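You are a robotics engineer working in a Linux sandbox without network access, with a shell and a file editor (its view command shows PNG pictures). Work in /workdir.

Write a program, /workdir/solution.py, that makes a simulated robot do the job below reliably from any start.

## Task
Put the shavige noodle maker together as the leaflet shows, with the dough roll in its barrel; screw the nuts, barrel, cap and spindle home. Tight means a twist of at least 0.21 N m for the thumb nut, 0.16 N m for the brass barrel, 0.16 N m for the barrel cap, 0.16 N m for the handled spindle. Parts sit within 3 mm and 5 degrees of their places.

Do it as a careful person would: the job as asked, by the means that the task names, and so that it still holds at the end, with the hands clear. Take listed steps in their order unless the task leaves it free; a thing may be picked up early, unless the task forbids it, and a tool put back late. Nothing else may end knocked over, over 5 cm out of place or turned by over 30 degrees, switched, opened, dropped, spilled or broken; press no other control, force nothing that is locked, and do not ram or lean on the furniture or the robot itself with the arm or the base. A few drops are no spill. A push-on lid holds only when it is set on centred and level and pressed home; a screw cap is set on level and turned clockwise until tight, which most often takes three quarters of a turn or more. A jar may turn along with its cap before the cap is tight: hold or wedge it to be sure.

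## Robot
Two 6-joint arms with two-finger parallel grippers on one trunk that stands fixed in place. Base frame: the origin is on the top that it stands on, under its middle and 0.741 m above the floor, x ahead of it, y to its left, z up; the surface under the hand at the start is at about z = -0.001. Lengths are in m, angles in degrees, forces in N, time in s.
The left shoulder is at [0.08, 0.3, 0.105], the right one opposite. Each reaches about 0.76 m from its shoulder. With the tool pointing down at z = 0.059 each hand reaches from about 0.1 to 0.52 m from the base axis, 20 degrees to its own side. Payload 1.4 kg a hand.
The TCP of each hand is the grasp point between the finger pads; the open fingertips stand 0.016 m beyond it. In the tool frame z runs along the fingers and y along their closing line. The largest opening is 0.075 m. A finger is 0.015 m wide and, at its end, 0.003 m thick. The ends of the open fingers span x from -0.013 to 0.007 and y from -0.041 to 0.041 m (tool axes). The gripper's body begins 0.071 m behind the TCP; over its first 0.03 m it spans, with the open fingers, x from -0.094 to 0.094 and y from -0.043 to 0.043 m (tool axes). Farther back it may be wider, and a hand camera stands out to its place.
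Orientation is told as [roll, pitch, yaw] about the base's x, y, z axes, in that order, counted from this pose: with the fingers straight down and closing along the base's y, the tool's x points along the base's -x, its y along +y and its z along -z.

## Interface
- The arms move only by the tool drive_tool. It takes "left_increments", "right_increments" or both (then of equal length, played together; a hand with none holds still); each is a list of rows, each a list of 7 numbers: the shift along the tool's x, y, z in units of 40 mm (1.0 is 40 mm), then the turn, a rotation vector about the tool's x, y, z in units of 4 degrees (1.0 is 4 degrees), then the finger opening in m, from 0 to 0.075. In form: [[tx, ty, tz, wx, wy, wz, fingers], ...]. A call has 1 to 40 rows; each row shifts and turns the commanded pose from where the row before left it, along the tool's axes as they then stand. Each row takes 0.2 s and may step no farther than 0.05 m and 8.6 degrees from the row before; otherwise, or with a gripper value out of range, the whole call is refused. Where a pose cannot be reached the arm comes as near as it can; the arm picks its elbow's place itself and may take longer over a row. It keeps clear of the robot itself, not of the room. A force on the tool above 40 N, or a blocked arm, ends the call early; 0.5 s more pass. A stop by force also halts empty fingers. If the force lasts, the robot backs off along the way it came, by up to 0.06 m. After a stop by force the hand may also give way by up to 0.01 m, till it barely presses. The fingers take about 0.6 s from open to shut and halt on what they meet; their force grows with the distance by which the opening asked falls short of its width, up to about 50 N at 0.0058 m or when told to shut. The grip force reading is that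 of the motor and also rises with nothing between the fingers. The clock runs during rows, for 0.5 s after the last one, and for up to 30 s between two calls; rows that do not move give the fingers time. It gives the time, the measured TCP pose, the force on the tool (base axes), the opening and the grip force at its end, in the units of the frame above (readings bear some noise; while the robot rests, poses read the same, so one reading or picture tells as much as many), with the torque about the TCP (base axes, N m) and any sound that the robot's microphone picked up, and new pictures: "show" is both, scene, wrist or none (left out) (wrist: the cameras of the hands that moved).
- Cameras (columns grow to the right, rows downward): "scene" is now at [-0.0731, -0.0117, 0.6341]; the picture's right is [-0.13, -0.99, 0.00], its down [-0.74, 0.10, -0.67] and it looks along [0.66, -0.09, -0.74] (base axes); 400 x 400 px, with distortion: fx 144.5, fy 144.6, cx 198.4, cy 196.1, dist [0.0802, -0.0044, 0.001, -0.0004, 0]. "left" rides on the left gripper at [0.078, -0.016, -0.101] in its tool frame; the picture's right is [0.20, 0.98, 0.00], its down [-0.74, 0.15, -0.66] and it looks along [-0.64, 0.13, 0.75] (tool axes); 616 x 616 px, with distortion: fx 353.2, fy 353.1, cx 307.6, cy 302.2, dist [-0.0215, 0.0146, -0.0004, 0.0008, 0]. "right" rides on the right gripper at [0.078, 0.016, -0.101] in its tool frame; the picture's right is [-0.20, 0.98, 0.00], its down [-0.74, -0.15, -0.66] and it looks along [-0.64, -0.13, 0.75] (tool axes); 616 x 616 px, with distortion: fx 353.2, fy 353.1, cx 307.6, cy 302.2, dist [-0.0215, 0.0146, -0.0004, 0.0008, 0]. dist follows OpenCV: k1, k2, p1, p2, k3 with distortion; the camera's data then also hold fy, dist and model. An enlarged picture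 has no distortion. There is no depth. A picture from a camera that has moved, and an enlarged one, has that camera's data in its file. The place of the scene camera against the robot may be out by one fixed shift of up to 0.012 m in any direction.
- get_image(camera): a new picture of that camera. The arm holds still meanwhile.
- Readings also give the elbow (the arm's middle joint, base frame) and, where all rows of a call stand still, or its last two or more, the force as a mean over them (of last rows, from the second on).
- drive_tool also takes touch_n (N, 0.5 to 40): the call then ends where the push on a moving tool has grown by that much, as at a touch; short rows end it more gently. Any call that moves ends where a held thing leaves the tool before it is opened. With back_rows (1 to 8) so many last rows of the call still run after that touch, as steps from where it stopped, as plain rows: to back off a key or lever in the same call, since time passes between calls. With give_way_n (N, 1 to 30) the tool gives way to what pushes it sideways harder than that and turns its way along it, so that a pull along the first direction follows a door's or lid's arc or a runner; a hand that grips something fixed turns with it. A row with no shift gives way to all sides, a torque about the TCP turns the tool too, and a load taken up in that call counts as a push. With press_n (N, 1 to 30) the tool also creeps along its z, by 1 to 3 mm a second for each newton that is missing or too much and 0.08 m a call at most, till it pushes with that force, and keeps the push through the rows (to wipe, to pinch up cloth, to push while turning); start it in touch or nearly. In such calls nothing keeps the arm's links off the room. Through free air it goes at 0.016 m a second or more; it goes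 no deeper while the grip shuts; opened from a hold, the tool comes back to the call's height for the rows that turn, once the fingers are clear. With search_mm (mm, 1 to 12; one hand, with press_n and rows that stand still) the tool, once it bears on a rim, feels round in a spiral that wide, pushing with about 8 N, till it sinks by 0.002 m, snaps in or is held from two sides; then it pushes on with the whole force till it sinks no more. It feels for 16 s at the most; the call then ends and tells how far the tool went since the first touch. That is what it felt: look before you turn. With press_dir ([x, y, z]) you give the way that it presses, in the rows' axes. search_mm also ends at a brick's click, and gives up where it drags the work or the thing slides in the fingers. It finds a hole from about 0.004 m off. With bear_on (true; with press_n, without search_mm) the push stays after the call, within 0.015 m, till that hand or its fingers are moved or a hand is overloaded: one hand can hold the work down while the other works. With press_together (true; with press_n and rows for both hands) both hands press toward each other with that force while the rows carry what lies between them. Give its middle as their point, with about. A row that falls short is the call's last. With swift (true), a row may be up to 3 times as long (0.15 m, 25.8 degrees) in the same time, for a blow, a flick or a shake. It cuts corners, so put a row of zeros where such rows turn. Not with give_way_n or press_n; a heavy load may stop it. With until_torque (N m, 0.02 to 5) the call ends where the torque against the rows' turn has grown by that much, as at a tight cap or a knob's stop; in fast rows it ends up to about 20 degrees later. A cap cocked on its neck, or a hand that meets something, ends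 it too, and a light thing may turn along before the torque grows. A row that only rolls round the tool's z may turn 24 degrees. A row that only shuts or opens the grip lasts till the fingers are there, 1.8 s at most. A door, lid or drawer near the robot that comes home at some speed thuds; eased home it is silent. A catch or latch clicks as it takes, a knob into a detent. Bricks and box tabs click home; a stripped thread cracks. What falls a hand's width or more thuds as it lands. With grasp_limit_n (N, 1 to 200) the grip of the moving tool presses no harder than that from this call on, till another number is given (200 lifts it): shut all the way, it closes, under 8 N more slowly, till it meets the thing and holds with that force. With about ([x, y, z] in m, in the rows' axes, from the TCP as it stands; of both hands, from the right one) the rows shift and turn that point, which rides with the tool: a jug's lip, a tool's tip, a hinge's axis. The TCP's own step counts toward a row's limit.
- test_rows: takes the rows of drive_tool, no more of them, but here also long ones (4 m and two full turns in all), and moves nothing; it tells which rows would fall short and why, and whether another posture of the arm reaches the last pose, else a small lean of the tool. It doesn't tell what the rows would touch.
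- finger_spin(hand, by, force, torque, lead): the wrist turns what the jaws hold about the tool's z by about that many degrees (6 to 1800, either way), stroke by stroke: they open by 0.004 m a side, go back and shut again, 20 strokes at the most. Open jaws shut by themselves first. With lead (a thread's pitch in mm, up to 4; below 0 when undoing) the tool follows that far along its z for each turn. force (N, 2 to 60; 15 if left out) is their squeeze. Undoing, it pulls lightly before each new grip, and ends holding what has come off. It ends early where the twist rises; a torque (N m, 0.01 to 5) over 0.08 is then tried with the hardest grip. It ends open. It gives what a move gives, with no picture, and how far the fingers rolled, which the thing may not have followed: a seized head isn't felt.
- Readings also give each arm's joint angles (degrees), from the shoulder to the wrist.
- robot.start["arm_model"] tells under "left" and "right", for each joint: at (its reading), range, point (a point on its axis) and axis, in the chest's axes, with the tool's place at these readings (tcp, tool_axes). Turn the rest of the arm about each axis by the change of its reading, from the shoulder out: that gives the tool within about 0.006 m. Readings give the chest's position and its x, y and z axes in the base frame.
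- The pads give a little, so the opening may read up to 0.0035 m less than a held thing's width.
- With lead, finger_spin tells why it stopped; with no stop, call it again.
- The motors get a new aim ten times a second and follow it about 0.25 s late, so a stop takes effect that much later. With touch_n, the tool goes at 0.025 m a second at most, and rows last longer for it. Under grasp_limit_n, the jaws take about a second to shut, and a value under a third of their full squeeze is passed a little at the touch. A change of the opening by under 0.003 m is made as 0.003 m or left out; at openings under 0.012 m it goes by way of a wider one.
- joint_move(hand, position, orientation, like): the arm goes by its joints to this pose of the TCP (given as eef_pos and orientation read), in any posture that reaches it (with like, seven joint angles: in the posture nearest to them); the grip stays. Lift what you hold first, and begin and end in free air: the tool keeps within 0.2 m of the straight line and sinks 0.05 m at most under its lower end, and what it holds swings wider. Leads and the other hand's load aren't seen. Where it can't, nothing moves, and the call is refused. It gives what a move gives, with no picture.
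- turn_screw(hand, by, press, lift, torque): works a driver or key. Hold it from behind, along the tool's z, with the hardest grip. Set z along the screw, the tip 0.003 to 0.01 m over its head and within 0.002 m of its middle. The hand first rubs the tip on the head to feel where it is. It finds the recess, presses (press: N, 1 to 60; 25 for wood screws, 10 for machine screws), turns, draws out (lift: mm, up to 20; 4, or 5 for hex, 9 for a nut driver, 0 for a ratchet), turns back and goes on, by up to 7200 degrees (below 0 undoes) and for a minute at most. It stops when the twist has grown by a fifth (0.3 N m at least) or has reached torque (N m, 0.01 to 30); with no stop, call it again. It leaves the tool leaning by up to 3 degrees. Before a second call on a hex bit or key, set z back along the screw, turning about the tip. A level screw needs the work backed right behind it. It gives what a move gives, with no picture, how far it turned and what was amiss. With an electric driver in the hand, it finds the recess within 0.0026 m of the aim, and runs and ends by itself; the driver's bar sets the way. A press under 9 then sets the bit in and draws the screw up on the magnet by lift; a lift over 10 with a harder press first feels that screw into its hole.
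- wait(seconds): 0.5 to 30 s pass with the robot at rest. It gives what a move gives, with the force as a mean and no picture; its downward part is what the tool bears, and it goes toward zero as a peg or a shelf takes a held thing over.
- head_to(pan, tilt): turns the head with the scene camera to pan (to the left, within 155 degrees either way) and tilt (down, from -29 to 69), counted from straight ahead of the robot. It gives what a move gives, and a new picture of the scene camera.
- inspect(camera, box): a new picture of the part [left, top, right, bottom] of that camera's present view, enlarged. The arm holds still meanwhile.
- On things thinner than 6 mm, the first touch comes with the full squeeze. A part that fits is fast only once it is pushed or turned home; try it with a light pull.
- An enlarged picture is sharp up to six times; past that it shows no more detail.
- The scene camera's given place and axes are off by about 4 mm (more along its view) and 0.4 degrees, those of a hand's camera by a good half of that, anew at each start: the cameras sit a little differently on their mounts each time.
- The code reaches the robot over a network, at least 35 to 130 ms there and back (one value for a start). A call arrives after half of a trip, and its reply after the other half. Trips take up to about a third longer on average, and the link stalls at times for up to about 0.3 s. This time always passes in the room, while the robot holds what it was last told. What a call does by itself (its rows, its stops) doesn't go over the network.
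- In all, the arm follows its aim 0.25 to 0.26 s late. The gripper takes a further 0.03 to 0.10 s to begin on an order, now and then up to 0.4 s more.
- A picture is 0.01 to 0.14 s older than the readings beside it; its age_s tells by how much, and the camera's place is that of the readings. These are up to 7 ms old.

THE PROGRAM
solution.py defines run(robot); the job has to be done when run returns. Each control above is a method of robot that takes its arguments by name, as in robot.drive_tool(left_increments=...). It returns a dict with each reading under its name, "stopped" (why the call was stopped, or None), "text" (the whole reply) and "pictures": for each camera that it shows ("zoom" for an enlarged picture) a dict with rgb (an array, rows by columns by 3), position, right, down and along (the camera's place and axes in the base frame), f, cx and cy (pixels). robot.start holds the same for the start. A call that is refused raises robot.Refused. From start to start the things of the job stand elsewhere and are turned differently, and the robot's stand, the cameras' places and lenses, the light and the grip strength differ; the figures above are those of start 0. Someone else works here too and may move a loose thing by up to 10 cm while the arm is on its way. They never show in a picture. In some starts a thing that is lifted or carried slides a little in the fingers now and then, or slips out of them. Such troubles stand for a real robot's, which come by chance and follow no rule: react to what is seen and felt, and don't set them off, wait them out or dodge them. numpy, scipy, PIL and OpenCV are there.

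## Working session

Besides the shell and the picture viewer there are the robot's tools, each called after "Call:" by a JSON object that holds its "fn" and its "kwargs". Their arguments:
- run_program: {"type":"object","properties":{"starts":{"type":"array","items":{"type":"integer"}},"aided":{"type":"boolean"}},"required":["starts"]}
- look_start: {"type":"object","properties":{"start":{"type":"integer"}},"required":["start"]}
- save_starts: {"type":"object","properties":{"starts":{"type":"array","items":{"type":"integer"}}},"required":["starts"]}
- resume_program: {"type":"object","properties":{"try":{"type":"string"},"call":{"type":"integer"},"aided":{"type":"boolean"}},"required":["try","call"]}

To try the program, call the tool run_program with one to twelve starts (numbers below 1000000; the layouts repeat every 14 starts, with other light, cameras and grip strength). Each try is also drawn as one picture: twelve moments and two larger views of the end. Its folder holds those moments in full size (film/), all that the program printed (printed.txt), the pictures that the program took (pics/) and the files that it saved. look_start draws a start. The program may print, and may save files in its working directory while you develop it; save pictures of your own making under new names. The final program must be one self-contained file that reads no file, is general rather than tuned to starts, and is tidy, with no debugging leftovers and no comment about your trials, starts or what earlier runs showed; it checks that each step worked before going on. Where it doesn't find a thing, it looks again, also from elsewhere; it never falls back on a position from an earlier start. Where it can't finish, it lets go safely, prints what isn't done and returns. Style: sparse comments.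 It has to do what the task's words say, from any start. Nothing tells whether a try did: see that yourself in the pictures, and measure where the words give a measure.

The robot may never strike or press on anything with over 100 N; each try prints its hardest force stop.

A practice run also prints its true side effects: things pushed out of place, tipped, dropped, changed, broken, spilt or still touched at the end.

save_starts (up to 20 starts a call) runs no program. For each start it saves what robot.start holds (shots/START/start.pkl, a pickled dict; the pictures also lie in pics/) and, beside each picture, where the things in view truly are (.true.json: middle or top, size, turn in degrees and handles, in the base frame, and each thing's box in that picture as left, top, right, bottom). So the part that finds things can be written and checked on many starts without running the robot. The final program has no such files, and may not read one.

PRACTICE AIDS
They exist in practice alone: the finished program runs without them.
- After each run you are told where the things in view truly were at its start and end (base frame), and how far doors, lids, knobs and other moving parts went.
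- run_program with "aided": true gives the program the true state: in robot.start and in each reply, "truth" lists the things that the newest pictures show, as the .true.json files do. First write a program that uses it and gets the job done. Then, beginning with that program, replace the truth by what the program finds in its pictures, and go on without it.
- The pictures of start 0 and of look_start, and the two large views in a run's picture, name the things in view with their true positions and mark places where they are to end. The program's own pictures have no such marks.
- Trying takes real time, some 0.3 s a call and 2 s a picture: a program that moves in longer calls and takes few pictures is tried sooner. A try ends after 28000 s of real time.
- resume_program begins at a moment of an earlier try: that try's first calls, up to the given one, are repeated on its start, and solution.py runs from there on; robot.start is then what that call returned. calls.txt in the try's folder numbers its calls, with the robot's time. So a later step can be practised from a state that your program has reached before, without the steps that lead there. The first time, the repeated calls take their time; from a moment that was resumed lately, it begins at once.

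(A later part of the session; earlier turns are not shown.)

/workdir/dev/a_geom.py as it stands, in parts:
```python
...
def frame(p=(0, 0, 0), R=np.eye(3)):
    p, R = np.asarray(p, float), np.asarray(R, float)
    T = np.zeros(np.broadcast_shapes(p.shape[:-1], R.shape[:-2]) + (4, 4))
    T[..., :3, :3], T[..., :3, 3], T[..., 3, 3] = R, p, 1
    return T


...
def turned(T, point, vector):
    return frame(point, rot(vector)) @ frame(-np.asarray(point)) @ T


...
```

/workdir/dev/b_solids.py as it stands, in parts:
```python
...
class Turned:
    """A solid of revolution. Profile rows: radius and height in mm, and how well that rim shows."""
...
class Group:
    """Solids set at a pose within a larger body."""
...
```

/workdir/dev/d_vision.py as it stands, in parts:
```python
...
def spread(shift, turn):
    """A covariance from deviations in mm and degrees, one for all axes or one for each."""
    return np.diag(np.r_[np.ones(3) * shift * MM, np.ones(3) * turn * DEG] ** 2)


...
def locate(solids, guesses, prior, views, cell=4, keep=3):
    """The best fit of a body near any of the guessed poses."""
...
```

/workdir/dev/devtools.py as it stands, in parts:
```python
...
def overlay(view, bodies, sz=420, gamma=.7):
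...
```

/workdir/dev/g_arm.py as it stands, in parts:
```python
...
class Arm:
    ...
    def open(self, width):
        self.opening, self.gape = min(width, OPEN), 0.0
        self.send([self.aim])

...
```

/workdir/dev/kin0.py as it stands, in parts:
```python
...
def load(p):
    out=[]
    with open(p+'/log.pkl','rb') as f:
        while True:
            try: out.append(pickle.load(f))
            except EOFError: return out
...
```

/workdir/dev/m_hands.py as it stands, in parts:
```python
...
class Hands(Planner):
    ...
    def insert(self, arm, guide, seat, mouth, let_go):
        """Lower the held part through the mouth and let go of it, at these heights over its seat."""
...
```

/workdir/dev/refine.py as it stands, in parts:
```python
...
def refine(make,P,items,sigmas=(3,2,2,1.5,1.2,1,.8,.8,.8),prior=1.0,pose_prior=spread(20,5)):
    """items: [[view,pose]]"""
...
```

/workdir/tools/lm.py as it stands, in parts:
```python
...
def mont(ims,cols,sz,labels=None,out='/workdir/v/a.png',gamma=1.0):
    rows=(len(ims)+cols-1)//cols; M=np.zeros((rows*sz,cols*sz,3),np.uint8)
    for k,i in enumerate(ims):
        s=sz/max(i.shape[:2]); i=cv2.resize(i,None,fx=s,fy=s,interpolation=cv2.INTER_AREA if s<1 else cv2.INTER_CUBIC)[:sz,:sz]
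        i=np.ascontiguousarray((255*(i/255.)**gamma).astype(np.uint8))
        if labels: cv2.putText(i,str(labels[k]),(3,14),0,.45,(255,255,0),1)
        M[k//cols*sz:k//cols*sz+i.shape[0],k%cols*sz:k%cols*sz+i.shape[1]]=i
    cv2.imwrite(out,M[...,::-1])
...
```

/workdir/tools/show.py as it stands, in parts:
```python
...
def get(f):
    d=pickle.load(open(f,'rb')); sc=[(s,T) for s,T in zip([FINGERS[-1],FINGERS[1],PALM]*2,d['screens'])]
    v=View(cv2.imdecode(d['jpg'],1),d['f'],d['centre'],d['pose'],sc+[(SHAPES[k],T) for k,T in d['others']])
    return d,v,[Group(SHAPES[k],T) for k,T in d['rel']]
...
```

```bash
cd /workdir && ls -t /tmp/*.py | head; cat /tmp/d.py; cat dev/refine.py dev/offl.py; for s in 0 2 4 10; do echo == $s; sed -n '/STEP 10 dough/,/STEP 12/p' runs/036_start$s/log.txt | grep -v "target" | head -42 | cut -c1-140; done
```

```text
/tmp/d2.py
/tmp/d.py
/tmp/a.py
/tmp/e.py
/tmp/q3.py
/tmp/q2.py
/tmp/q.py
/tmp/p.py
/tmp/g.py
/tmp/f.py
import sys,glob; sys.path.insert(0,'/workdir/dev'); sys.path.insert(0,'/workdir/tools')
from show import *
from refine import refine
def make(r0,r1,z0,z1,H,R=19): return [Turned([(0,0,0),(r0,0,1),(R,z0,0),(R,H-z1,0),(r1,H,1),(0,H,0)])]
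items=[]
for f in sorted(glob.glob('runs/03[26]_start*/dbg/*check_dough.pkl')):
    d,v,s=get(f)
    if d['score']>.45: items.append([v,d['fit']]); print(f,d['fit'][:3,3]/MM)
P=refine(make,dict(r0=17.3,r1=17.5,z0=5,z1=5,H=36),items)
for v,T in items: print(T[:3,3]/MM,T[:3,2])
for r in sorted(glob.glob('runs/03[26]_start*')):
    fs=sorted(glob.glob(r+'/dbg/*held_dough.pkl'))
    if not fs: continue
    d,v,s=get(fs[0]); T=d['guess']; w=norm(d['screens'][0][:3,3]-d['screens'][1][:3,3])/MM
    print(r,'width',w,(w+1.8)/38)
    def mk(sx,sy,sz): return [Group(make(**P),frame(R=np.diag([sx/19,sy/19,sz/18]))@frame((0,0,-.018)))]
    it=[[v,T@frame((0,0,.018))]]
    refine(mk,dict(sx=19,sy=17.5,sz=18),it,pose_prior=spread(.05,.1),sigmas=(5,4,3,2,2,1.5,1.2,1,.8,.8)); print(gap(T@frame((0,0,.018)),it[0][1])/U)
from dbg import *
from scipy.spatial import cKDTree
def refine(make,P,items,sigmas=(3,2,2,1.5,1.2,1,.8,.8,.8),prior=1.0,pose_prior=spread(20,5)):
    """items: [[view,pose]]"""
    keys=list(P); n=len(keys); P0=dict(P)
    for sg in sigmas:
        S=make(**P); Sd=[make(**{**P,k:P[k]+1e-4}) for k in keys]
        H=np.eye(n)/prior**2; g=np.array([P0[k]-P[k] for k in keys])/prior**2; keep=[]; sc=[]
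        for it in items:
            v,T=it; o=Outline(S,T,v,3); Jp=[]
            for s in Sd:
                o2=Outline(s,T,v,3); d,i=cKDTree(o2.pixels).query(o.pixels)
                Jp.append(((o2.pixels[i]-o.pixels)*o.normals).sum(1)/1e-4*(d<0.01))
            Jp=np.array(Jp).T; J=np.einsum('nk,nkj->nj',o.normals,o.flow)
            off,st=v.edges_across(o.pixels,o.normals,int(3*sg)+2)
            l=st*np.exp(-.5*(off/sg)**2); tot=l.sum(1); m=(l*off).sum(1)/(tot+1e-9); w=o.weights*tot/(tot+.15)/sg**2*0.3
            sc.append(np.average((st*np.exp(-.5*(off/1.3)**2)).max(1),weights=o.weights))
            A=np.linalg.inv(J.T@(J*w[:,None])+inv(pose_prior)); B=J.T@(Jp*w[:,None]); a=J.T@(w*m)
            H+=Jp.T@(Jp*w[:,None])-B.T@A@B; g+=Jp.T@(w*m)-B.T@A@a; keep.append((A,B,a))
        d=np.linalg.solve(H,g)
        for k,x in zip(keys,d): P[k]+=x
        for it,(A,B,a) in zip(items,keep): it[1]=nudged(it[1],A@(a-B@d))
    print('score %.2f'%np.mean(sc),' '.join('%s=%.2f(%.2f)'%(k,P[k],s) for k,s in zip(keys,np.sqrt(np.diag(inv(H))))))
    return P
def profile_image(items,rr,zz,at=np.eye(4),solids=None,res=.1):
    r=np.arange(*rr,res)*MM; z=np.arange(*zz,res)[::-1]*MM; R,Zz=np.meshgrid(r,z); acc=np.zeros(R.shape); n=0
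    for v,T in items:
        for a in np.arange(0,360,6)*DEG:
            u=v.project(apply(T@at,np.stack([R*np.cos(a),R*np.sin(a),Zz],-1))); u2=v.project(apply(T@at,np.stack([R*np.cos(a+1e-4),R*np.sin(a+1e-4),Zz],-1)))
            t=unit(u2-u); gx,gy=(cv2.remap(g,u.astype(np.float32),None,cv2.INTER_LINEAR) for g in (v.gx,v.gy))
            ac=norm(gx*t[...,1:]-gy*t[...,:1],axis=2); al=norm(gx*t[...,:1]+gy*t[...,1:],axis=2)
            p=np.maximum(ac-4*al,0); acc+=p/(p+10*v.grain)
    im=np.repeat((255*(acc/acc.max())**1.5).astype(np.uint8)[...,None],3,2)
    for x in range(int(np.ceil(rr[0]/5))*5,int(rr[1]),5): im[::4,int((x-rr[0])/res)]=(0,90,200); cv2.putText(im,str(x),(int((x-rr[0])/res),im.shape[0]-3),0,.35,(0,255,255))
    for x in range(int(np.ceil(zz[0]/5))*5,int(zz[1]),5): y=len(z)-1-int(round((x-zz[0])/res)); im[y,::4]=(0,90,200); cv2.putText(im,str(x),(0,y),0,.35,(0,255,255))
    for s in solids or []:
        for a,b in zip(s.r,s.z): cv2.circle(im,(int((a/MM-rr[0])/res),len(z)-1-int((b/MM-zz[0])/res)),1,(255,0,0),-1)
    return im
import importlib, glob, os
globals().update(vars(importlib.import_module(sorted(os.path.basename(f)[:-3] for f in glob.glob('/workdir/dev/?_*.py'))[-1])))
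from devtools import *
from fake import Fake
from aid import KIND, all_truth
def plan(l):
    d=glob.glob('/workdir/runs/03[01]_start%d'%l)[0]; f,c,p,v=pickle.load(open(d+'/over.pkl','rb')); P=Plan(p[:3,3],-.004); P.rgb=cv2.imread(d+'/over.png')[...,::-1].copy()
    P.valid=np.unpackbits(v).reshape(800,2000)>0
    return P.finish()
class Quiet:
    def log(s,*a): pass
    debug=debug_plan=save=log
def world(Cls,l):
    s=type('W',(Quiet,Cls),{})(Fake(l)); th,s.clutter,s.corner,s.table=pickle.load(open('/workdir/v/world%d.pkl'%l,'rb'))
    s.things=[Thing(k,T) for k,T in th]; s.built=[t for t in s.things if t.kind=='base']
    s.base.pose=frame(s.base.pose[:3,3],rot(Z*heading(s.base.pose[:3,0])))
    d=glob.glob('/workdir/runs/03[01]_start%d'%l)[0]; f,c,p,v=pickle.load(open(d+'/over.pkl','rb')); s.plan=Plan(p[:3,3],-.004); s.plan.valid=np.unpackbits(v).reshape(800,2000)>0
    for a in s.arms: a.follow([np.array([-128,32,38,80,90,0])*DEG])
    return s
== 0
550 957s STEP 10 dough
550 957s move dough goal 1 lean 22.5 38.0 cost 1.23 0.23 3.81 0.0
553 961s    check dough score 0.66 seen 0.83 [-4.35  0.54  0.33 -0.46  4.76 -0.  ]
556 964s    check dough score 0.71 seen 0.83 [-0.06 -1.15 -0.5  -0.21  0.12 -0.  ]
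556 964s miss [ 0.88 -0.32 -1.12  0.1   0.05  0.  ]
557 965s miss [ 0.61 -0.18  1.77  0.11  0.21  0.01]
558 966s miss [ 0.45 -0.24  1.48  0.08  0.3  -0.26]
559 967s miss [ 0.8   0.37  1.22  0.28  0.21 -0.12]
561 970s shut 33.7
564 974s    held dough score 0.75 seen 0.89 [ 3.55  3.28 -6.11  1.3  -0.6  -0.01]
566 975s    held dough score 0.73 seen 0.90 [ 0.04  0.06  0.01  0.05 -0.   -0.  ]
566 975s align [ 0.13  0.12  1.77  0.14 -0.04  0.  ]
568 976s    held dough score 0.72 seen 0.90 [-0.09 -0.17  0.02 -0.34  0.22  0.  ]
568 976s enter [-0.03  0.05  5.49  1.39 -1.27  0.  ] [-2.2 -2.6 -1.7]
569 978s lowered [-7.91 -8.01 -6.58 -1.98  2.13 -0.  ] [5.9 6.6 5.1]
575 983s    gauge dough score 0.16 seen 0.49 [ 1.74 -0.26 10.33  0.98  0.79  0.  ]
577 987s    gauge dough score 0.15 seen 0.35 [ 0.24 -1.24  2.87  4.94  2.08  0.03]
577 987s TROUBLE the dough does not sit right
610 1028s found dough 0.83 [ 661.9  -957.1    17.57] [ 0.81 -0.59 -0.03]
610 1028s TROUBLE no hand can bring the dough to its place
610 1028s TROUBLE no hand can bring the dough to its place
610 1028s TROUBLE no hand can bring the dough to its place
610 1028s TROUBLE no hand can bring the dough to its place
610 1028s TROUBLE no hand can bring the dough to its place
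610 1028s TROUBLE no hand can bring the dough to its place
== 2
487 836s STEP 10 dough
487 836s move dough goal 1 lean 22.5 38.0 cost 0.56 0.23 3.47 0.0
490 843s    check dough score 0.76 seen 1.00 [ 0.16 -2.81 -1.31 -0.39  0.02  0.  ]
492 845s    check dough score 0.60 seen 1.00 [ 0.37  0.62 -0.29  0.22 -0.14 -0.  ]
492 845s miss [ 2.11 -1.35  1.55 -0.19 -0.22 -0.17]
493 846s miss [-0.07 -0.1   0.35  0.07  0.42 -0.16]
494 848s shut 33.9
497 852s    held dough score 0.79 seen 0.87 [ 5.72 -0.02 -3.07 -0.62 -1.08  0.01]
499 854s    held dough score 0.79 seen 0.86 [-0.05  0.06  0.05  0.08  0.06 -0.  ]
499 854s align [ 2.29  1.17  0.82  0.02 -0.21 -0.  ]
501 854s    held dough score 0.78 seen 0.86 [-0.01 -0.02  0.04 -0.04 -0.03  0.  ]
501 854s align [ 0.53  1.12  1.93 -0.05 -0.55 -0.  ]
503 855s    held dough score 0.76 seen 0.86 [ 0.   -0.01  0.01 -0.01 -0.06 -0.  ]
503 855s align [-0.73  0.58 -0.54 -0.45 -0.09  0.  ]
505 856s    held dough score 0.77 seen 0.86 [-0.05 -0.01  0.03 -0.01  0.05  0.  ]
505 856s align [ 0.4   0.76  0.86 -0.81 -0.76 -0.  ]
507 857s    held dough score 0.78 seen 0.86 [ 0.01 -0.01 -0.    0.02 -0.02 -0.  ]
507 857s align [-0.04  0.7  -0.72 -0.05  0.36  0.  ]
509 858s    held dough score 0.77 seen 0.73 [-0.29 -0.03  0.16 -0.04  0.15  0.  ]
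509 858s enter [ 1.19  0.71  5.23 -0.01 -1.99 -0.01] [1.2 1.  3.4]
510 860s lowered [-10.4   -1.45  -5.54  -0.49   2.77   0.01] [3.8 0.3 3.5]
516 865s    gauge dough score 0.11 seen 0.41 [ 0.27 -0.99  8.99  2.52  1.47 -0.  ]
518 868s    gauge dough score 0.21 seen 0.53 [-1.06  2.14  8.44 -1.93  2.73  0.01]
518 868s TROUBLE the dough does not sit right
623 1214s TROUBLE no dough is to be found
724 1548s TROUBLE the right arm did not get where it was sent
796 1757s found dough 0.71 [ 623.99 -210.25   14.72] [-0.16 -0.99  0.04]
796 1757s TROUBLE no hand can bring the dough to its place
796 1757s TROUBLE no hand can bring the dough to its place
796 1757s TROUBLE no hand can bring the dough to its place
796 1757s TROUBLE no hand can bring the dough to its place
== 4
476 814s STEP 10 dough
476 814s move dough goal 1 lean 22.5 38.0 cost 1.05 0.23 3.34 0.0
479 821s    check dough score 0.83 seen 0.93 [-0.57  1.49  0.16  1.45 -0.93 -0.  ]
481 823s    check dough score 0.76 seen 0.94 [-0.13  0.26  0.46  0.1   0.06 -0.  ]
481 823s miss [ 0.37  1.93  1.28  0.33  0.31 -0.04]
482 824s miss [ 2.15 -1.35  1.77 -0.66 -0.   -0.14]
483 825s miss [-0.36  0.44 -0.43 -0.11  0.79 -0.1 ]
484 827s shut 33.9
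487 831s    held dough score 0.79 seen 0.86 [ 5.33 -1.06 -3.95 -0.8  -0.91  0.01]
489 832s    held dough score 0.77 seen 0.86 [ 0.03  0.03 -0.04  0.01  0.    0.  ]
489 832s align [ 1.18  0.08 -0.53  0.    0.07  0.  ]
491 833s    held dough score 0.79 seen 0.86 [-0.05  0.02  0.05  0.    0.02  0.  ]
491 833s align [ 1.11  0.2   0.05  0.14 -0.33  0.  ]
493 834s    held dough score 0.78 seen 0.86 [ 0.01 -0.02 -0.03  0.04  0.05 -0.  ]
493 834s align [-0.61 -0.07  0.2   0.07 -0.28 -0.  ]
495 835s    held dough score 0.82 seen 0.86 [-0.05  0.01  0.08 -0.03 -0.13  0.  ]
495 835s enter [-1.74 -0.27  4.29  0.41 -1.72 -0.  ] [2.8 0.7 2.6]
496 837s lowered [-2.98 -0.55  0.1  -0.04  0.62  0.  ] [6.  1.9 5.7]
502 842s    gauge dough score 0.96 seen 0.31 [-3.46 -0.13 -1.17 -2.01  9.39 -0.  ]
502 842s off seat dough [-3.46  0.24 -1.17] 9.61
502 842s SAVE 11
502 842s STEP 11 piston
502 842s move piston goal 1 lean 45.0 14.0 cost 4.59 0.31 3.4 0.0
504 847s    check piston score 0.88 seen 1.00 [ 2.26  0.92 -2.75  0.37  0.1   0.  ]
506 848s    check piston score 0.83 seen 0.99 [ 0.76 -0.23  1.24 -0.01 -0.04 -0.  ]
506 848s miss [-1.22  2.65  0.89  0.5   0.72  0.14]
507 849s miss [-1.46  1.06  1.42  0.13  0.82 -0.22]
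508 850s miss [ 1.06 -0.38 -0.49 -0.29  0.1  -0.22]
509 852s shut 12.5
512 858s    held piston score 0.81 seen 0.94 [ 3.06  0.25 -4.23  0.14 -0.73  0.  ]
514 859s    held piston score 0.83 seen 0.94 [-0.02 -0.    0.01 -0.01 -0.    0.  ]
514 859s align [ 0.09  0.31 -2.42  0.19 -0.05  0.  ]
516 860s    held piston score 0.82 seen 0.94 [-0.2   0.    0.05 -0.01  0.07  0.  ]
516 860s align [-0.16  0.03  3.66  0.26 -1.58 -0.  ]
518 861s    held piston score 0.80 seen 0.94 [ 0.23 -0.   -0.06  0.04 -0.08 -0.  ]
518 861s align [-0.49  0.15 -3.2   0.03 -0.34 -0.  ]
520 862s    held piston score 0.82 seen 0.94 [-0.18  0.02  0.05 -0.01  0.06  0.  ]
520 862s align [-0.22 -0.38  1.39 -0.01 -1.54 -0.  ]
522 864s    held piston score 0.82 seen 0.94 [ 0.24  0.11  0.13  0.33 -1.02 -0.01]
522 864s enter [ 0.45 -0.33  1.45  0.1  -1.2  -0.  ] [-2.  -1.3  2.2]
524 864s    held piston score 0.81 seen 0.93 [ 0.63  0.28  0.08  0.69 -1.69 -0.02]
524 864s enter [ 0.4  -0.36  1.93 -0.36 -0.04  0.  ] [-6.3 -1.3 -1.1]
== 10
484 836s STEP 10 dough
484 836s move dough goal 1 lean 15.0 38.0 cost 0.94 0.21 3.99 0.0
487 840s    check dough score 0.66 seen 0.76 [ 2.54  1.85 -4.03  0.67 -0.68  0.  ]
489 842s    check dough score 0.48 seen 0.74 [-0.74 -0.41  1.07 -0.43  0.57 -0.  ]
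489 842s miss [ 0.57 -0.46  0.84  0.18 -0.2  -0.1 ]
490 844s shut 33.3
493 850s    held dough score 0.64 seen 0.82 [ 1.28 -1.42  2.05  0.23  0.13 -0.  ]
495 851s    held dough score 0.61 seen 0.81 [ 0.11  0.02 -0.08  0.08 -0.04 -0.  ]
495 851s align [ 1.37 -1.04 -0.86 -0.38 -0.2   0.  ]
497 852s    held dough score 0.61 seen 0.81 [ 0.06 -0.02 -0.13 -0.    0.12 -0.  ]
497 852s align [-1.   -0.28  0.54 -0.27 -0.72  0.  ]
499 853s    held dough score 0.62 seen 0.81 [-0.06 -0.01  0.11 -0.01 -0.07  0.  ]
499 853s align [-0.82  0.31  0.42 -0.1  -0.68  0.  ]
501 854s    held dough score 0.60 seen 0.81 [ 0.02  0.02 -0.04  0.02  0.04 -0.  ]
501 854s align [ 1.27 -0.3  -0.86 -0.15 -0.35  0.  ]
503 855s    held dough score 0.62 seen 0.81 [ 0.05 -0.02 -0.07 -0.02  0.03  0.  ]
503 855s align [-0.49  0.28  0.12 -0.08 -0.83  0.  ]
505 856s    held dough score 0.64 seen 0.81 [-0.01 -0.    0.07 -0.   -0.06 -0.  ]
505 856s enter [-0.01  0.11  5.14 -0.33 -2.41  0.  ] [ 0.7 -0.8  2.8]
506 858s lowered [-9.81  1.87 -1.64  0.29  2.38 -0.  ] [ 6.8 -0.5  4.3]
512 863s    gauge dough score 0.89 seen 0.36 [-3.18  1.36 -1.15  3.53  9.41 -0.  ]
512 863s off seat dough [-3.38  0.73 -1.15] 10.05
512 863s SAVE 11
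512 863s STEP 11 piston
512 863s move piston goal 1 lean 22.5 14.0 cost 0.76 0.35 2.11 0.0
514 868s    check piston score 0.81 seen 1.00 [ 0.25 -0.63  0.53  0.66  0.26  0.  ]
516 870s    check piston score 0.73 seen 0.94 [-0.04  0.56 -0.28  0.13  0.01 -0.  ]
516 870s miss [-0.31 -0.34  1.25 -0.03 -0.08 -0.09]
517 871s miss [-0.24 -0.2   1.23  0.01 -0.12 -0.22]
518 871s miss [-0.13 -0.08  0.26  0.2  -0.2  -0.2 ]
519 873s shut 12.8
522 878s    held piston score 0.75 seen 0.91 [-0.05 -0.06 -0.53  0.12  0.17 -0.  ]
524 880s    held piston score 0.75 seen 0.91 [-0.25  0.08  0.14  0.03  0.12  0.  ]
524 880s align [ 1.26 -1.21  0.24 -0.13 -0.18  0.  ]
526 881s    held piston score 0.74 seen 0.90 [ 0.07  0.   -0.03  0.02  0.   -0.  ]
526 881s align [-0.    0.05  0.14  0.27 -0.45  0.  ]
528 882s    held piston score 0.71 seen 0.80 [ 1.62 -0.34  0.33 -1.07 -5.32  0.06]
528 882s enter [ 0.04  0.24  2.36  1.17  3.34 -0.01] [-4.1 -1.4  0.1]
530 883s    held piston score 0.73 seen 0.71 [ 0.94 -0.08  0.35 -0.62 -3.58  0.04]
530 883s enter [ 0.37 -0.08  5.35  1.56  5.86 -0.01] [-3.  -0.2 -1.2]
531 884s lowered [-0.04  0.08  1.03 -0.15  0.12  0.  ] [-1.4  1.7  0.2]
534 887s    gauge piston score 0.47 seen 0.62 [-1.2   0.27  1.19 -0.3   0.92 -0.  ]
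```

```bash
cd /workdir && cat /tmp/d2.py; cat tools/show.py; python /tmp/d2.py
```

```text
import sys,glob; sys.path.insert(0,'/workdir/dev'); sys.path.insert(0,'/workdir/tools')
from show import *
S=[Turned([(0,0,0),(16.8,0,1),(19,5.6,.5),(19,32.3,0),(18,36,1),(0,36,0)])]
ims=[];ns=[]
for pat,k in (('check_dough',-1),('held_dough',0)):
  for r in sorted(glob.glob('runs/036_start*')):
    fs=sorted(glob.glob(r+'/dbg/*%s.pkl'%pat))[:2]
    if not fs: continue
    d,v,s=get(fs[k]); T=d['guess'] if k==0 else d['fit']; w=norm(d['screens'][0][:3,3]-d['screens'][1][:3,3])/MM
    ims.append(overlay(v,[([Group(S,frame(R=np.diag([1,(w+1)/38 if k==0 else 1,1])))],T)],800 if k==0 else 480)[-480:,160*(k==0):][:,:480]); ns.append(r[9:]+pat)
mont(ims,4,480,ns)
# show.py run cols size pattern... : overlays of debug fits -> v/a.png
import sys,glob,pickle,os; sys.path.insert(0,'/workdir/dev'); sys.path.insert(0,'/workdir/tools')
from f_body import *
from devtools import overlay, U
from lm import mont
def get(f):
    d=pickle.load(open(f,'rb')); sc=[(s,T) for s,T in zip([FINGERS[-1],FINGERS[1],PALM]*2,d['screens'])]
    v=View(cv2.imdecode(d['jpg'],1),d['f'],d['centre'],d['pose'],sc+[(SHAPES[k],T) for k,T in d['others']])
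    return d,v,[Group(SHAPES[k],T) for k,T in d['rel']]
if __name__=='__main__':
    raw='raw' in sys.argv; fs=[f for p in sys.argv[4:] for f in sorted(glob.glob(f'/workdir/runs/{sys.argv[1]}/dbg/*{p}*.pkl'))]; ims=[]
    fs=fs[:int(os.environ.get('N',24))]
    for f in fs:
        d,v,s=get(f); ims.append(overlay(v,[] if raw else [(s,d['fit'])],int(sys.argv[3])))
    mont(ims,int(sys.argv[2]),int(sys.argv[3]),[f.split('/')[-3][9:]+' '+os.path.basename(f)[:-4] for f in fs])
```

View /workdir/v/a.png

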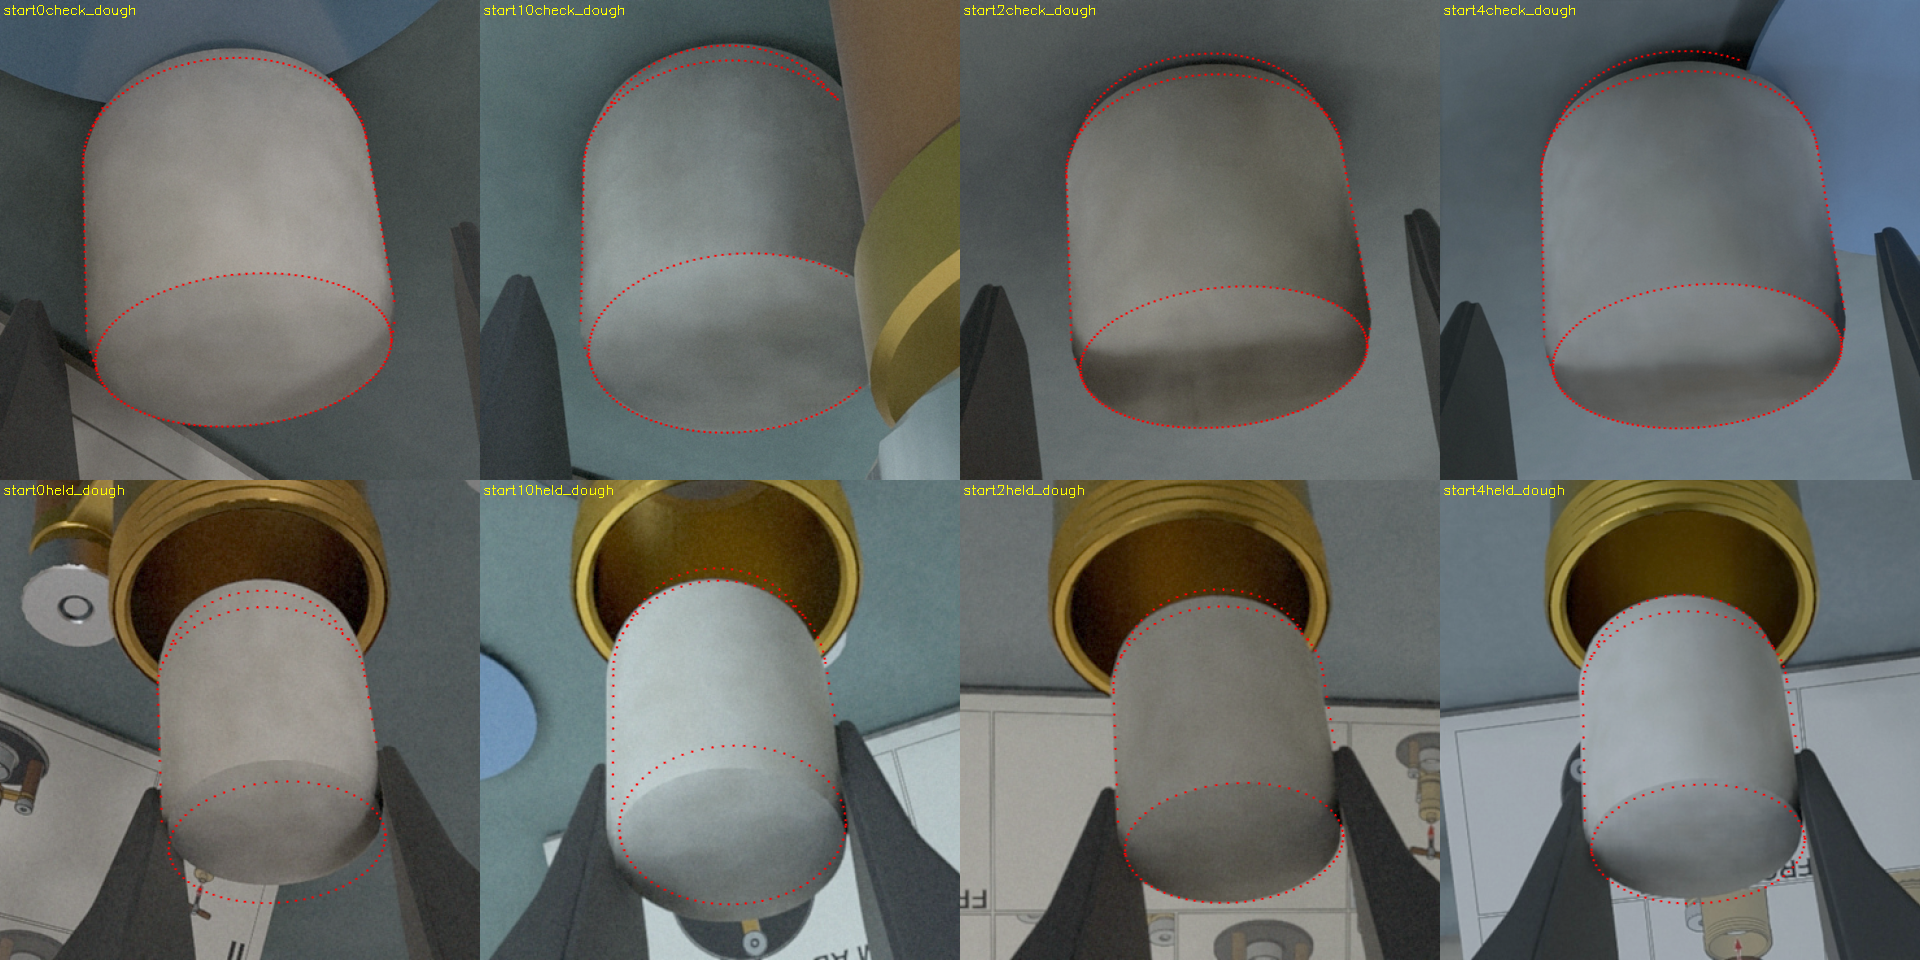

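```bash
cd /workdir && cat > /tmp/d3.py <<'EOF'
import sys,glob; sys.path.insert(0,'/workdir/dev'); sys.path.insert(0,'/workdir/tools')
from show import *
from refine import refine
def make(ra,za,r1,z0,z1,H,R=19): return [Turned([(0,0,0),(15,0,0),(ra,za,1),(R,z0,0),(R,H-z1,0),(r1,H,1),(0,H,0)])]
items=[];held=[];names=[]
for f in sorted(glob.glob('runs/03[26]_start*/dbg/*check_dough.pkl')):
    d,v,s=get(f)
    if d['score']>.45: items.append([v,d['fit']]); names.append(f[5:17])
P=refine(lambda **k: make(H=36,**k),dict(ra=17.6,za=1.5,r1=18,z0=5.6,z1=3.7),items)
P=refine(lambda **k: make(H=36,**k),P,items)
S=make(H=36,**P); ims=[]
for v,T in items: print(T[:3,3]/MM,T[:3,2]); ims.append(overlay(v,[(S,T)],400))
for r in sorted(glob.glob('runs/03[26]_start*')):
    fs=sorted(glob.glob(r+'/dbg/*held_dough.pkl'))
    if not fs: continue
    d,v,s=get(fs[0]); T=d['guess']; w=norm(d['screens'][0][:3,3]-d['screens'][1][:3,3])/MM
    tool=d['screens'][2]
    for sy in (.88,.9,.92):
        G=[Group(S,frame(R=np.diag([1,sy,1])))]
        fit=locate(G,[turned(T,tool[:3,3],tool[:3,1]*a*DEG) for a in (-6,0,6)],spread(3,4),[v])
        g=gap(T,fit.pose); print(r,'w %.1f'%w,sy,'%.2f'%fit.score,g[:3]@T[:3,:3]/MM,g[3:]@T[:3,:3]/DEG)
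        if sy==.9: ims.append(overlay(v,[(G,fit.pose)],700)[-400:,150:550]); names.append(r[5:])
mont(ims,5,400,names)
EOF
python /tmp/d3.py
```

```text
score 0.82 ra=17.59(0.05) za=2.11(0.08) r1=18.00(0.01) z0=5.51(0.09) z1=3.58(0.12)
score 0.86 ra=17.98(0.03) za=2.99(0.05) r1=18.00(0.01) z0=6.42(0.12) z1=3.57(0.12)
[ 446.59 -315.2    -5.78] [-0. -0.  1.]
[ 446.01 -315.23   -5.99] [-0. -0.  1.]
[ 482.7  -153.87   -0.28] [0.1  0.1  0.99]
[ 482.7  -155.02   -0.8 ] [0.1  0.1  0.99]
[ 448.98 -312.73   -4.26] [ 0. -0.  1.]
[ 448.69 -312.85   -4.5 ] [0. 0. 1.]
[ 213.17 -553.05   -6.46] [-0.  0.  1.]
[ 213.52 -552.45   -6.76] [-0. -0.  1.]
[ 356.96 -435.76   -7.6 ] [-0.1  -0.1   0.99]
[ 356.86 -435.54   -7.18] [-0.1  -0.1   0.99]
runs/032_start10 w 33.0 0.88 0.75 [-3.06 -0.24  4.57] [ 0.21  1.69 -0.45]
runs/032_start10 w 33.0 0.9 0.61 [-2.09 -0.35  3.37] [ 0.37  2.18 -1.97]
runs/032_start10 w 33.0 0.92 0.51 [-0.53 -0.38  3.92] [-0.22 -5.57  4.59]
runs/036_start0 w 33.3 0.88 0.74 [-1.82  0.58 -2.37] [0.67 0.18 0.99]
runs/036_start0 w 33.3 0.9 0.73 [-0.75  0.34 -3.34] [ 0.63  0.5  -2.43]
runs/036_start0 w 33.3 0.92 0.60 [ 0.13 -0.01 -4.17] [ 0.08  0.7  -4.06]
runs/036_start10 w 32.0 0.88 0.59 [-3.05 -0.38  4.  ] [ 0.18  2.72 -2.22]
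runs/036_start10 w 32.0 0.9 0.50 [-4.32 -1.06  5.61] [-1.1   2.07 -2.66]
runs/036_start10 w 32.0 0.92 0.49 [-0.99 -0.91  4.75] [-2.35 -7.24  1.08]
runs/036_start2 w 33.4 0.88 0.75 [-1.86 -0.38  0.83] [-0.61  0.68 -0.75]
runs/036_start2 w 33.4 0.9 0.77 [-1.03 -0.51  0.24] [-0.64  0.75 -2.24]
runs/036_start2 w 33.4 0.92 0.63 [-0.72 -0.36  0.07] [-0.93  0.66 -0.12]
runs/036_start4 w 33.0 0.88 0.80 [-1.89 -0.51 -0.19] [-0.78  0.73 -4.69]
runs/036_start4 w 33.0 0.9 0.74 [-1.02 -0.67 -0.86] [-0.74  0.86 -5.67]
runs/036_start4 w 33.0 0.92 0.60 [-1.31 -0.11 -0.43] [-1.09  0.58  1.82]
```

View /workdir/v/a.png

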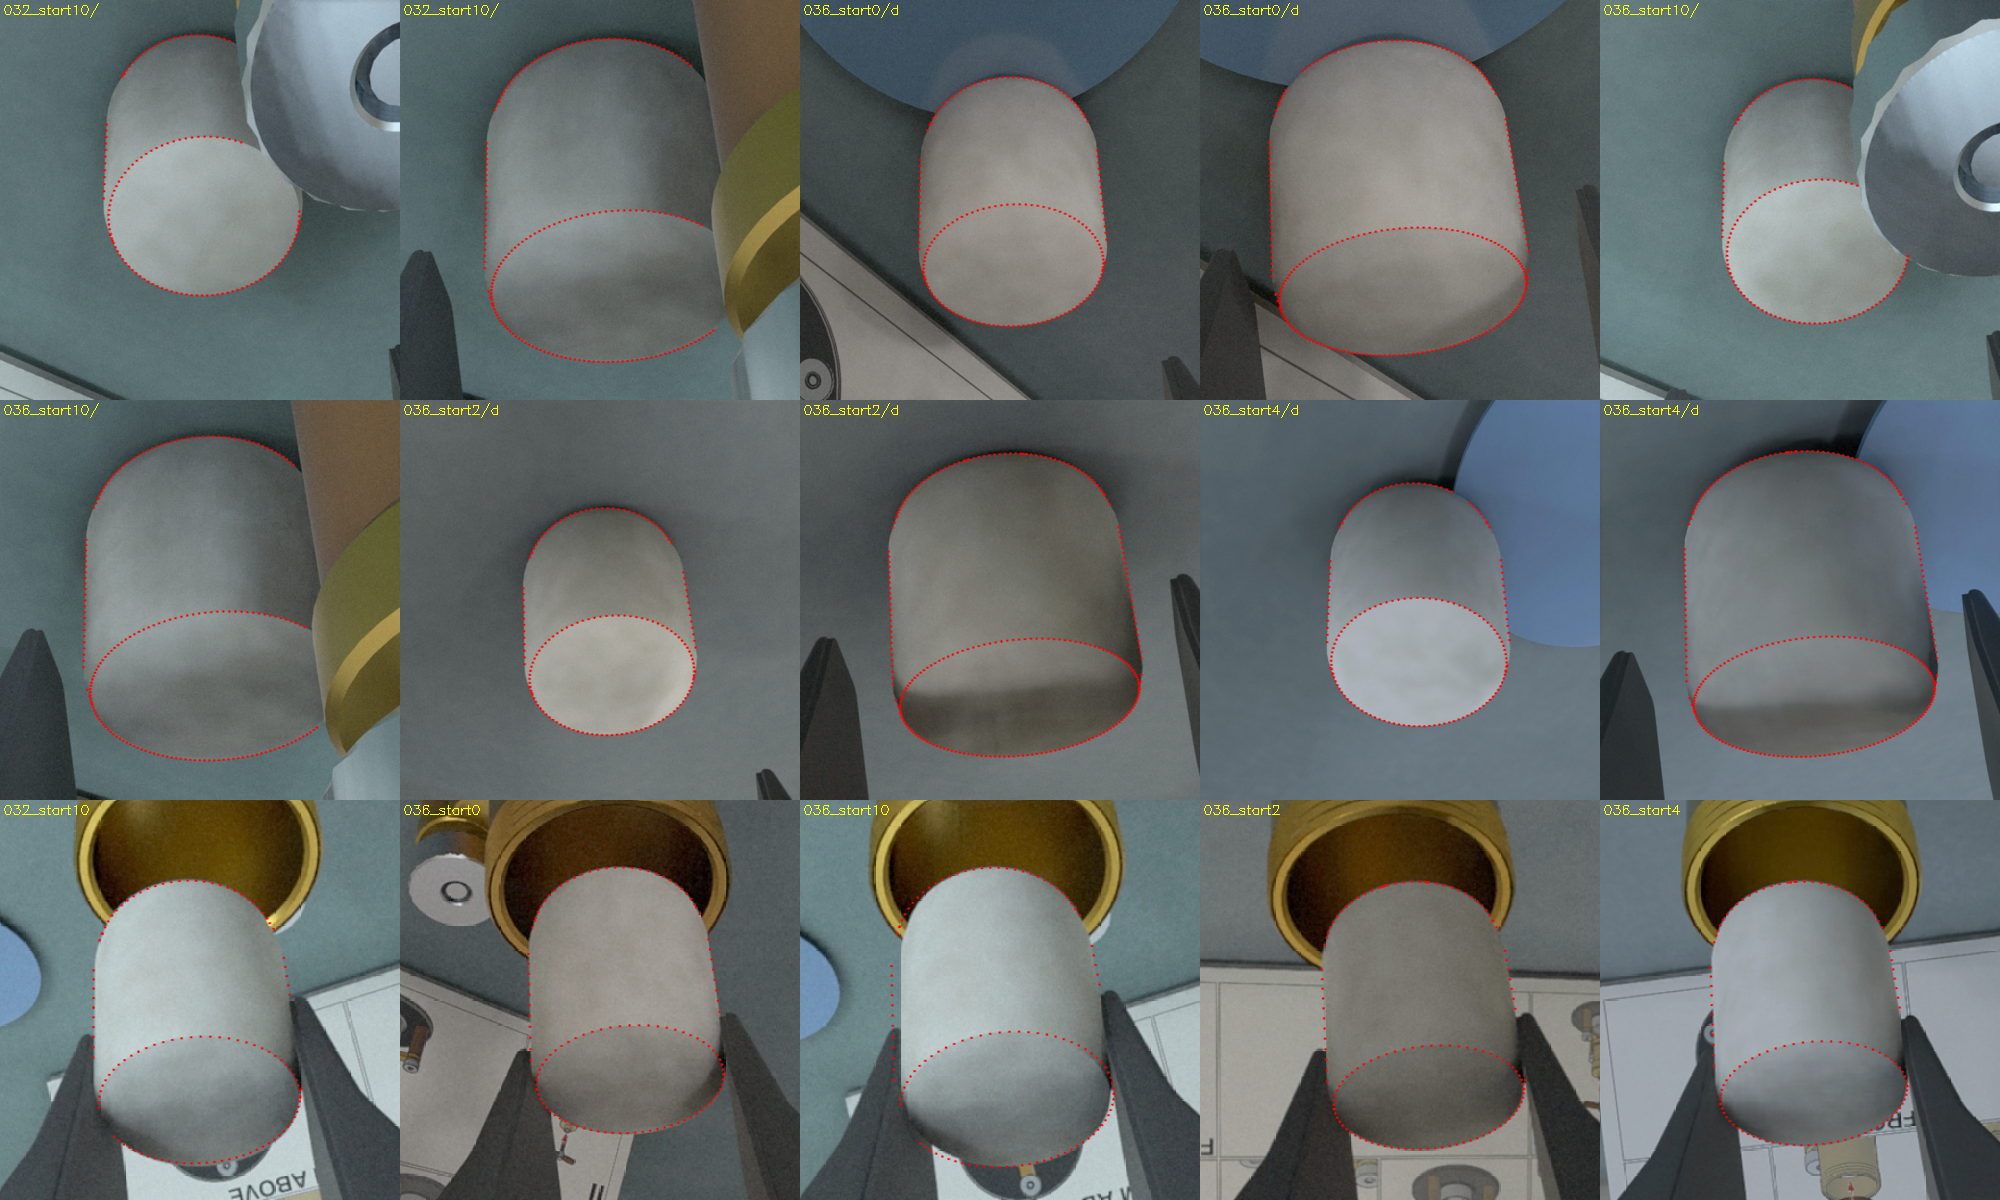

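```bash
cd /workdir && cat > /tmp/d4.py <<'EOF'
import sys,glob; sys.path.insert(0,'/workdir/dev'); sys.path.insert(0,'/workdir/tools')
from show import *
from refine import refine
S=[Turned([(0,0,0),(15,0,0),(18,3,1),(19,6.4,0),(19,32.4,0),(18,36,1),(0,36,0)])]
ims=[];names=[]
for r in sorted(glob.glob('runs/03[26]_start*')):
    fs=sorted(glob.glob(r+'/dbg/*held_dough.pkl'))
    if not fs: continue
    d,v,s=get(fs[0]); T=d['guess']@frame((0,0,.018)); w=norm(d['screens'][0][:3,3]-d['screens'][1][:3,3])/MM
    def mk(sx,sy,sz,c): return [Group(S,frame(R=np.array([[sx/19,c/19,0],[c/19,sy/19,0],[0,0,sz/18]]))@frame((0,0,-.018)))]
    print(r,w)
    for c in (-1,0,1):
        it=[[v,T]]
        P=refine(mk,dict(sx=19,sy=17.5,sz=18,c=c),it,pose_prior=spread((.1,.1,.5),.3),sigmas=(8,6,5,4,3,3,2,2,2,1.5,1.2,1,.8,.8)); g=gap(T,it[0][1]); print('   ',g[:3]@T[:3,:3]/MM,g[3:]@T[:3,:3]/DEG)
    ims.append(overlay(v,[(mk(**P),it[0][1])],700)[-400:,150:550]); names.append(r[5:])
mont(ims,5,400,names)
EOF
python /tmp/d4.py; python - <<'EOF'
import json,glob
for s in (0,2,4,10):
    for f in glob.glob('/workdir/shots/%d/pics/*.true.json'%s):
        t=json.load(open(f)); t=t if isinstance(t,list) else t.get('things',t)
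        for x in t:
            if 'dough' in str(x): print(s,x); break
        else: continue
        break
EOF
```

```text
runs/032_start10 32.999999999999964
score 0.78 sx=19.17(0.16) sy=17.04(0.04) sz=18.76(0.14) c=0.04(0.05)
    [ 0.   -0.64  2.06] [0.09 0.96 0.03]
score 0.78 sx=19.15(0.16) sy=17.04(0.04) sz=18.78(0.14) c=0.05(0.05)
    [ 0.   -0.64  2.06] [0.09 0.94 0.01]
score 0.78 sx=19.15(0.16) sy=17.04(0.04) sz=18.78(0.14) c=0.05(0.05)
    [ 0.01 -0.64  2.05] [ 0.09  0.93 -0.02]
runs/036_start0 33.30000000000002
score 0.78 sx=19.31(0.19) sy=17.08(0.04) sz=18.12(0.12) c=-0.06(0.05)
    [-0.04  0.1  -3.66] [0.67 0.42 0.04]
score 0.78 sx=19.28(0.19) sy=17.07(0.04) sz=18.14(0.12) c=-0.05(0.05)
    [-0.04  0.11 -3.68] [ 0.66  0.37 -0.  ]
score 0.78 sx=19.25(0.19) sy=17.07(0.04) sz=18.16(0.12) c=-0.04(0.05)
    [-0.04  0.11 -3.69] [ 0.66  0.32 -0.04]
runs/036_start10 32.00000000000001
score 0.80 sx=19.27(0.16) sy=16.81(0.04) sz=19.02(0.14) c=0.02(0.05)
    [-0.04 -0.67  2.06] [-0.02  1.18  0.04]
score 0.80 sx=19.27(0.16) sy=16.81(0.04) sz=19.02(0.14) c=0.03(0.05)
    [-0.04 -0.67  2.06] [-0.02  1.19  0.01]
score 0.80 sx=19.28(0.16) sy=16.81(0.04) sz=19.01(0.14) c=0.03(0.05)
    [-0.04 -0.67  2.06] [-0.02  1.2  -0.02]
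runs/036_start2 33.399999999999984
score 0.79 sx=18.96(0.19) sy=17.08(0.04) sz=18.30(0.11) c=-0.04(0.05)
    [-0.06 -0.42 -0.38] [-0.68  0.37  0.04]
score 0.78 sx=18.94(0.19) sy=17.08(0.04) sz=18.31(0.11) c=-0.04(0.05)
    [-0.06 -0.42 -0.39] [-0.69  0.32 -0.  ]
score 0.78 sx=18.91(0.19) sy=17.08(0.04) sz=18.33(0.11) c=-0.03(0.05)
    [-0.06 -0.42 -0.4 ] [-0.7   0.28 -0.04]
runs/036_start4 33.00000000000001
score 0.81 sx=19.08(0.19) sy=17.01(0.04) sz=18.28(0.12) c=-0.19(0.06)
    [-0.11 -0.53 -1.37] [-0.76  0.56  0.04]
score 0.81 sx=19.05(0.19) sy=17.01(0.04) sz=18.30(0.12) c=-0.18(0.06)
    [-0.11 -0.53 -1.39] [-0.78  0.51  0.  ]
score 0.80 sx=19.01(0.19) sy=17.01(0.04) sz=18.33(0.12) c=-0.17(0.06)
    [-0.11 -0.53 -1.4 ] [-0.79  0.44 -0.04]
0 {'name': 'steamed dough roll', 'centre': [0.482, -0.155, 0.019], 'size': [0.038, 0.038, 0.036], 'yaw': 80.0, 'tilt': 8, 'foot_top_z': [-0.002, 0.04], 'box': [206, 190, 213, 198]}
2 {'name': 'steamed dough roll', 'centre': [0.21, -0.551, 0.013], 'size': [0.038, 0.038, 0.036], 'yaw': -131.0, 'tilt': 0, 'foot_top_z': [-0.005, 0.031], 'box': [255, 195, 265, 204]}
4 {'name': 'steamed dough roll', 'centre': [0.352, -0.438, 0.012], 'size': [0.038, 0.038, 0.036], 'yaw': 169.0, 'tilt': 8, 'foot_top_z': [-0.009, 0.034], 'box': [215, 145, 224, 156]}
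10 {'name': 'steamed dough roll', 'centre': [0.446, -0.312, 0.016], 'size': [0.038, 0.038, 0.036], 'yaw': -173.0, 'tilt': 0, 'foot_top_z': [-0.002, 0.034], 'box': [167, 181, 175, 191]}
```

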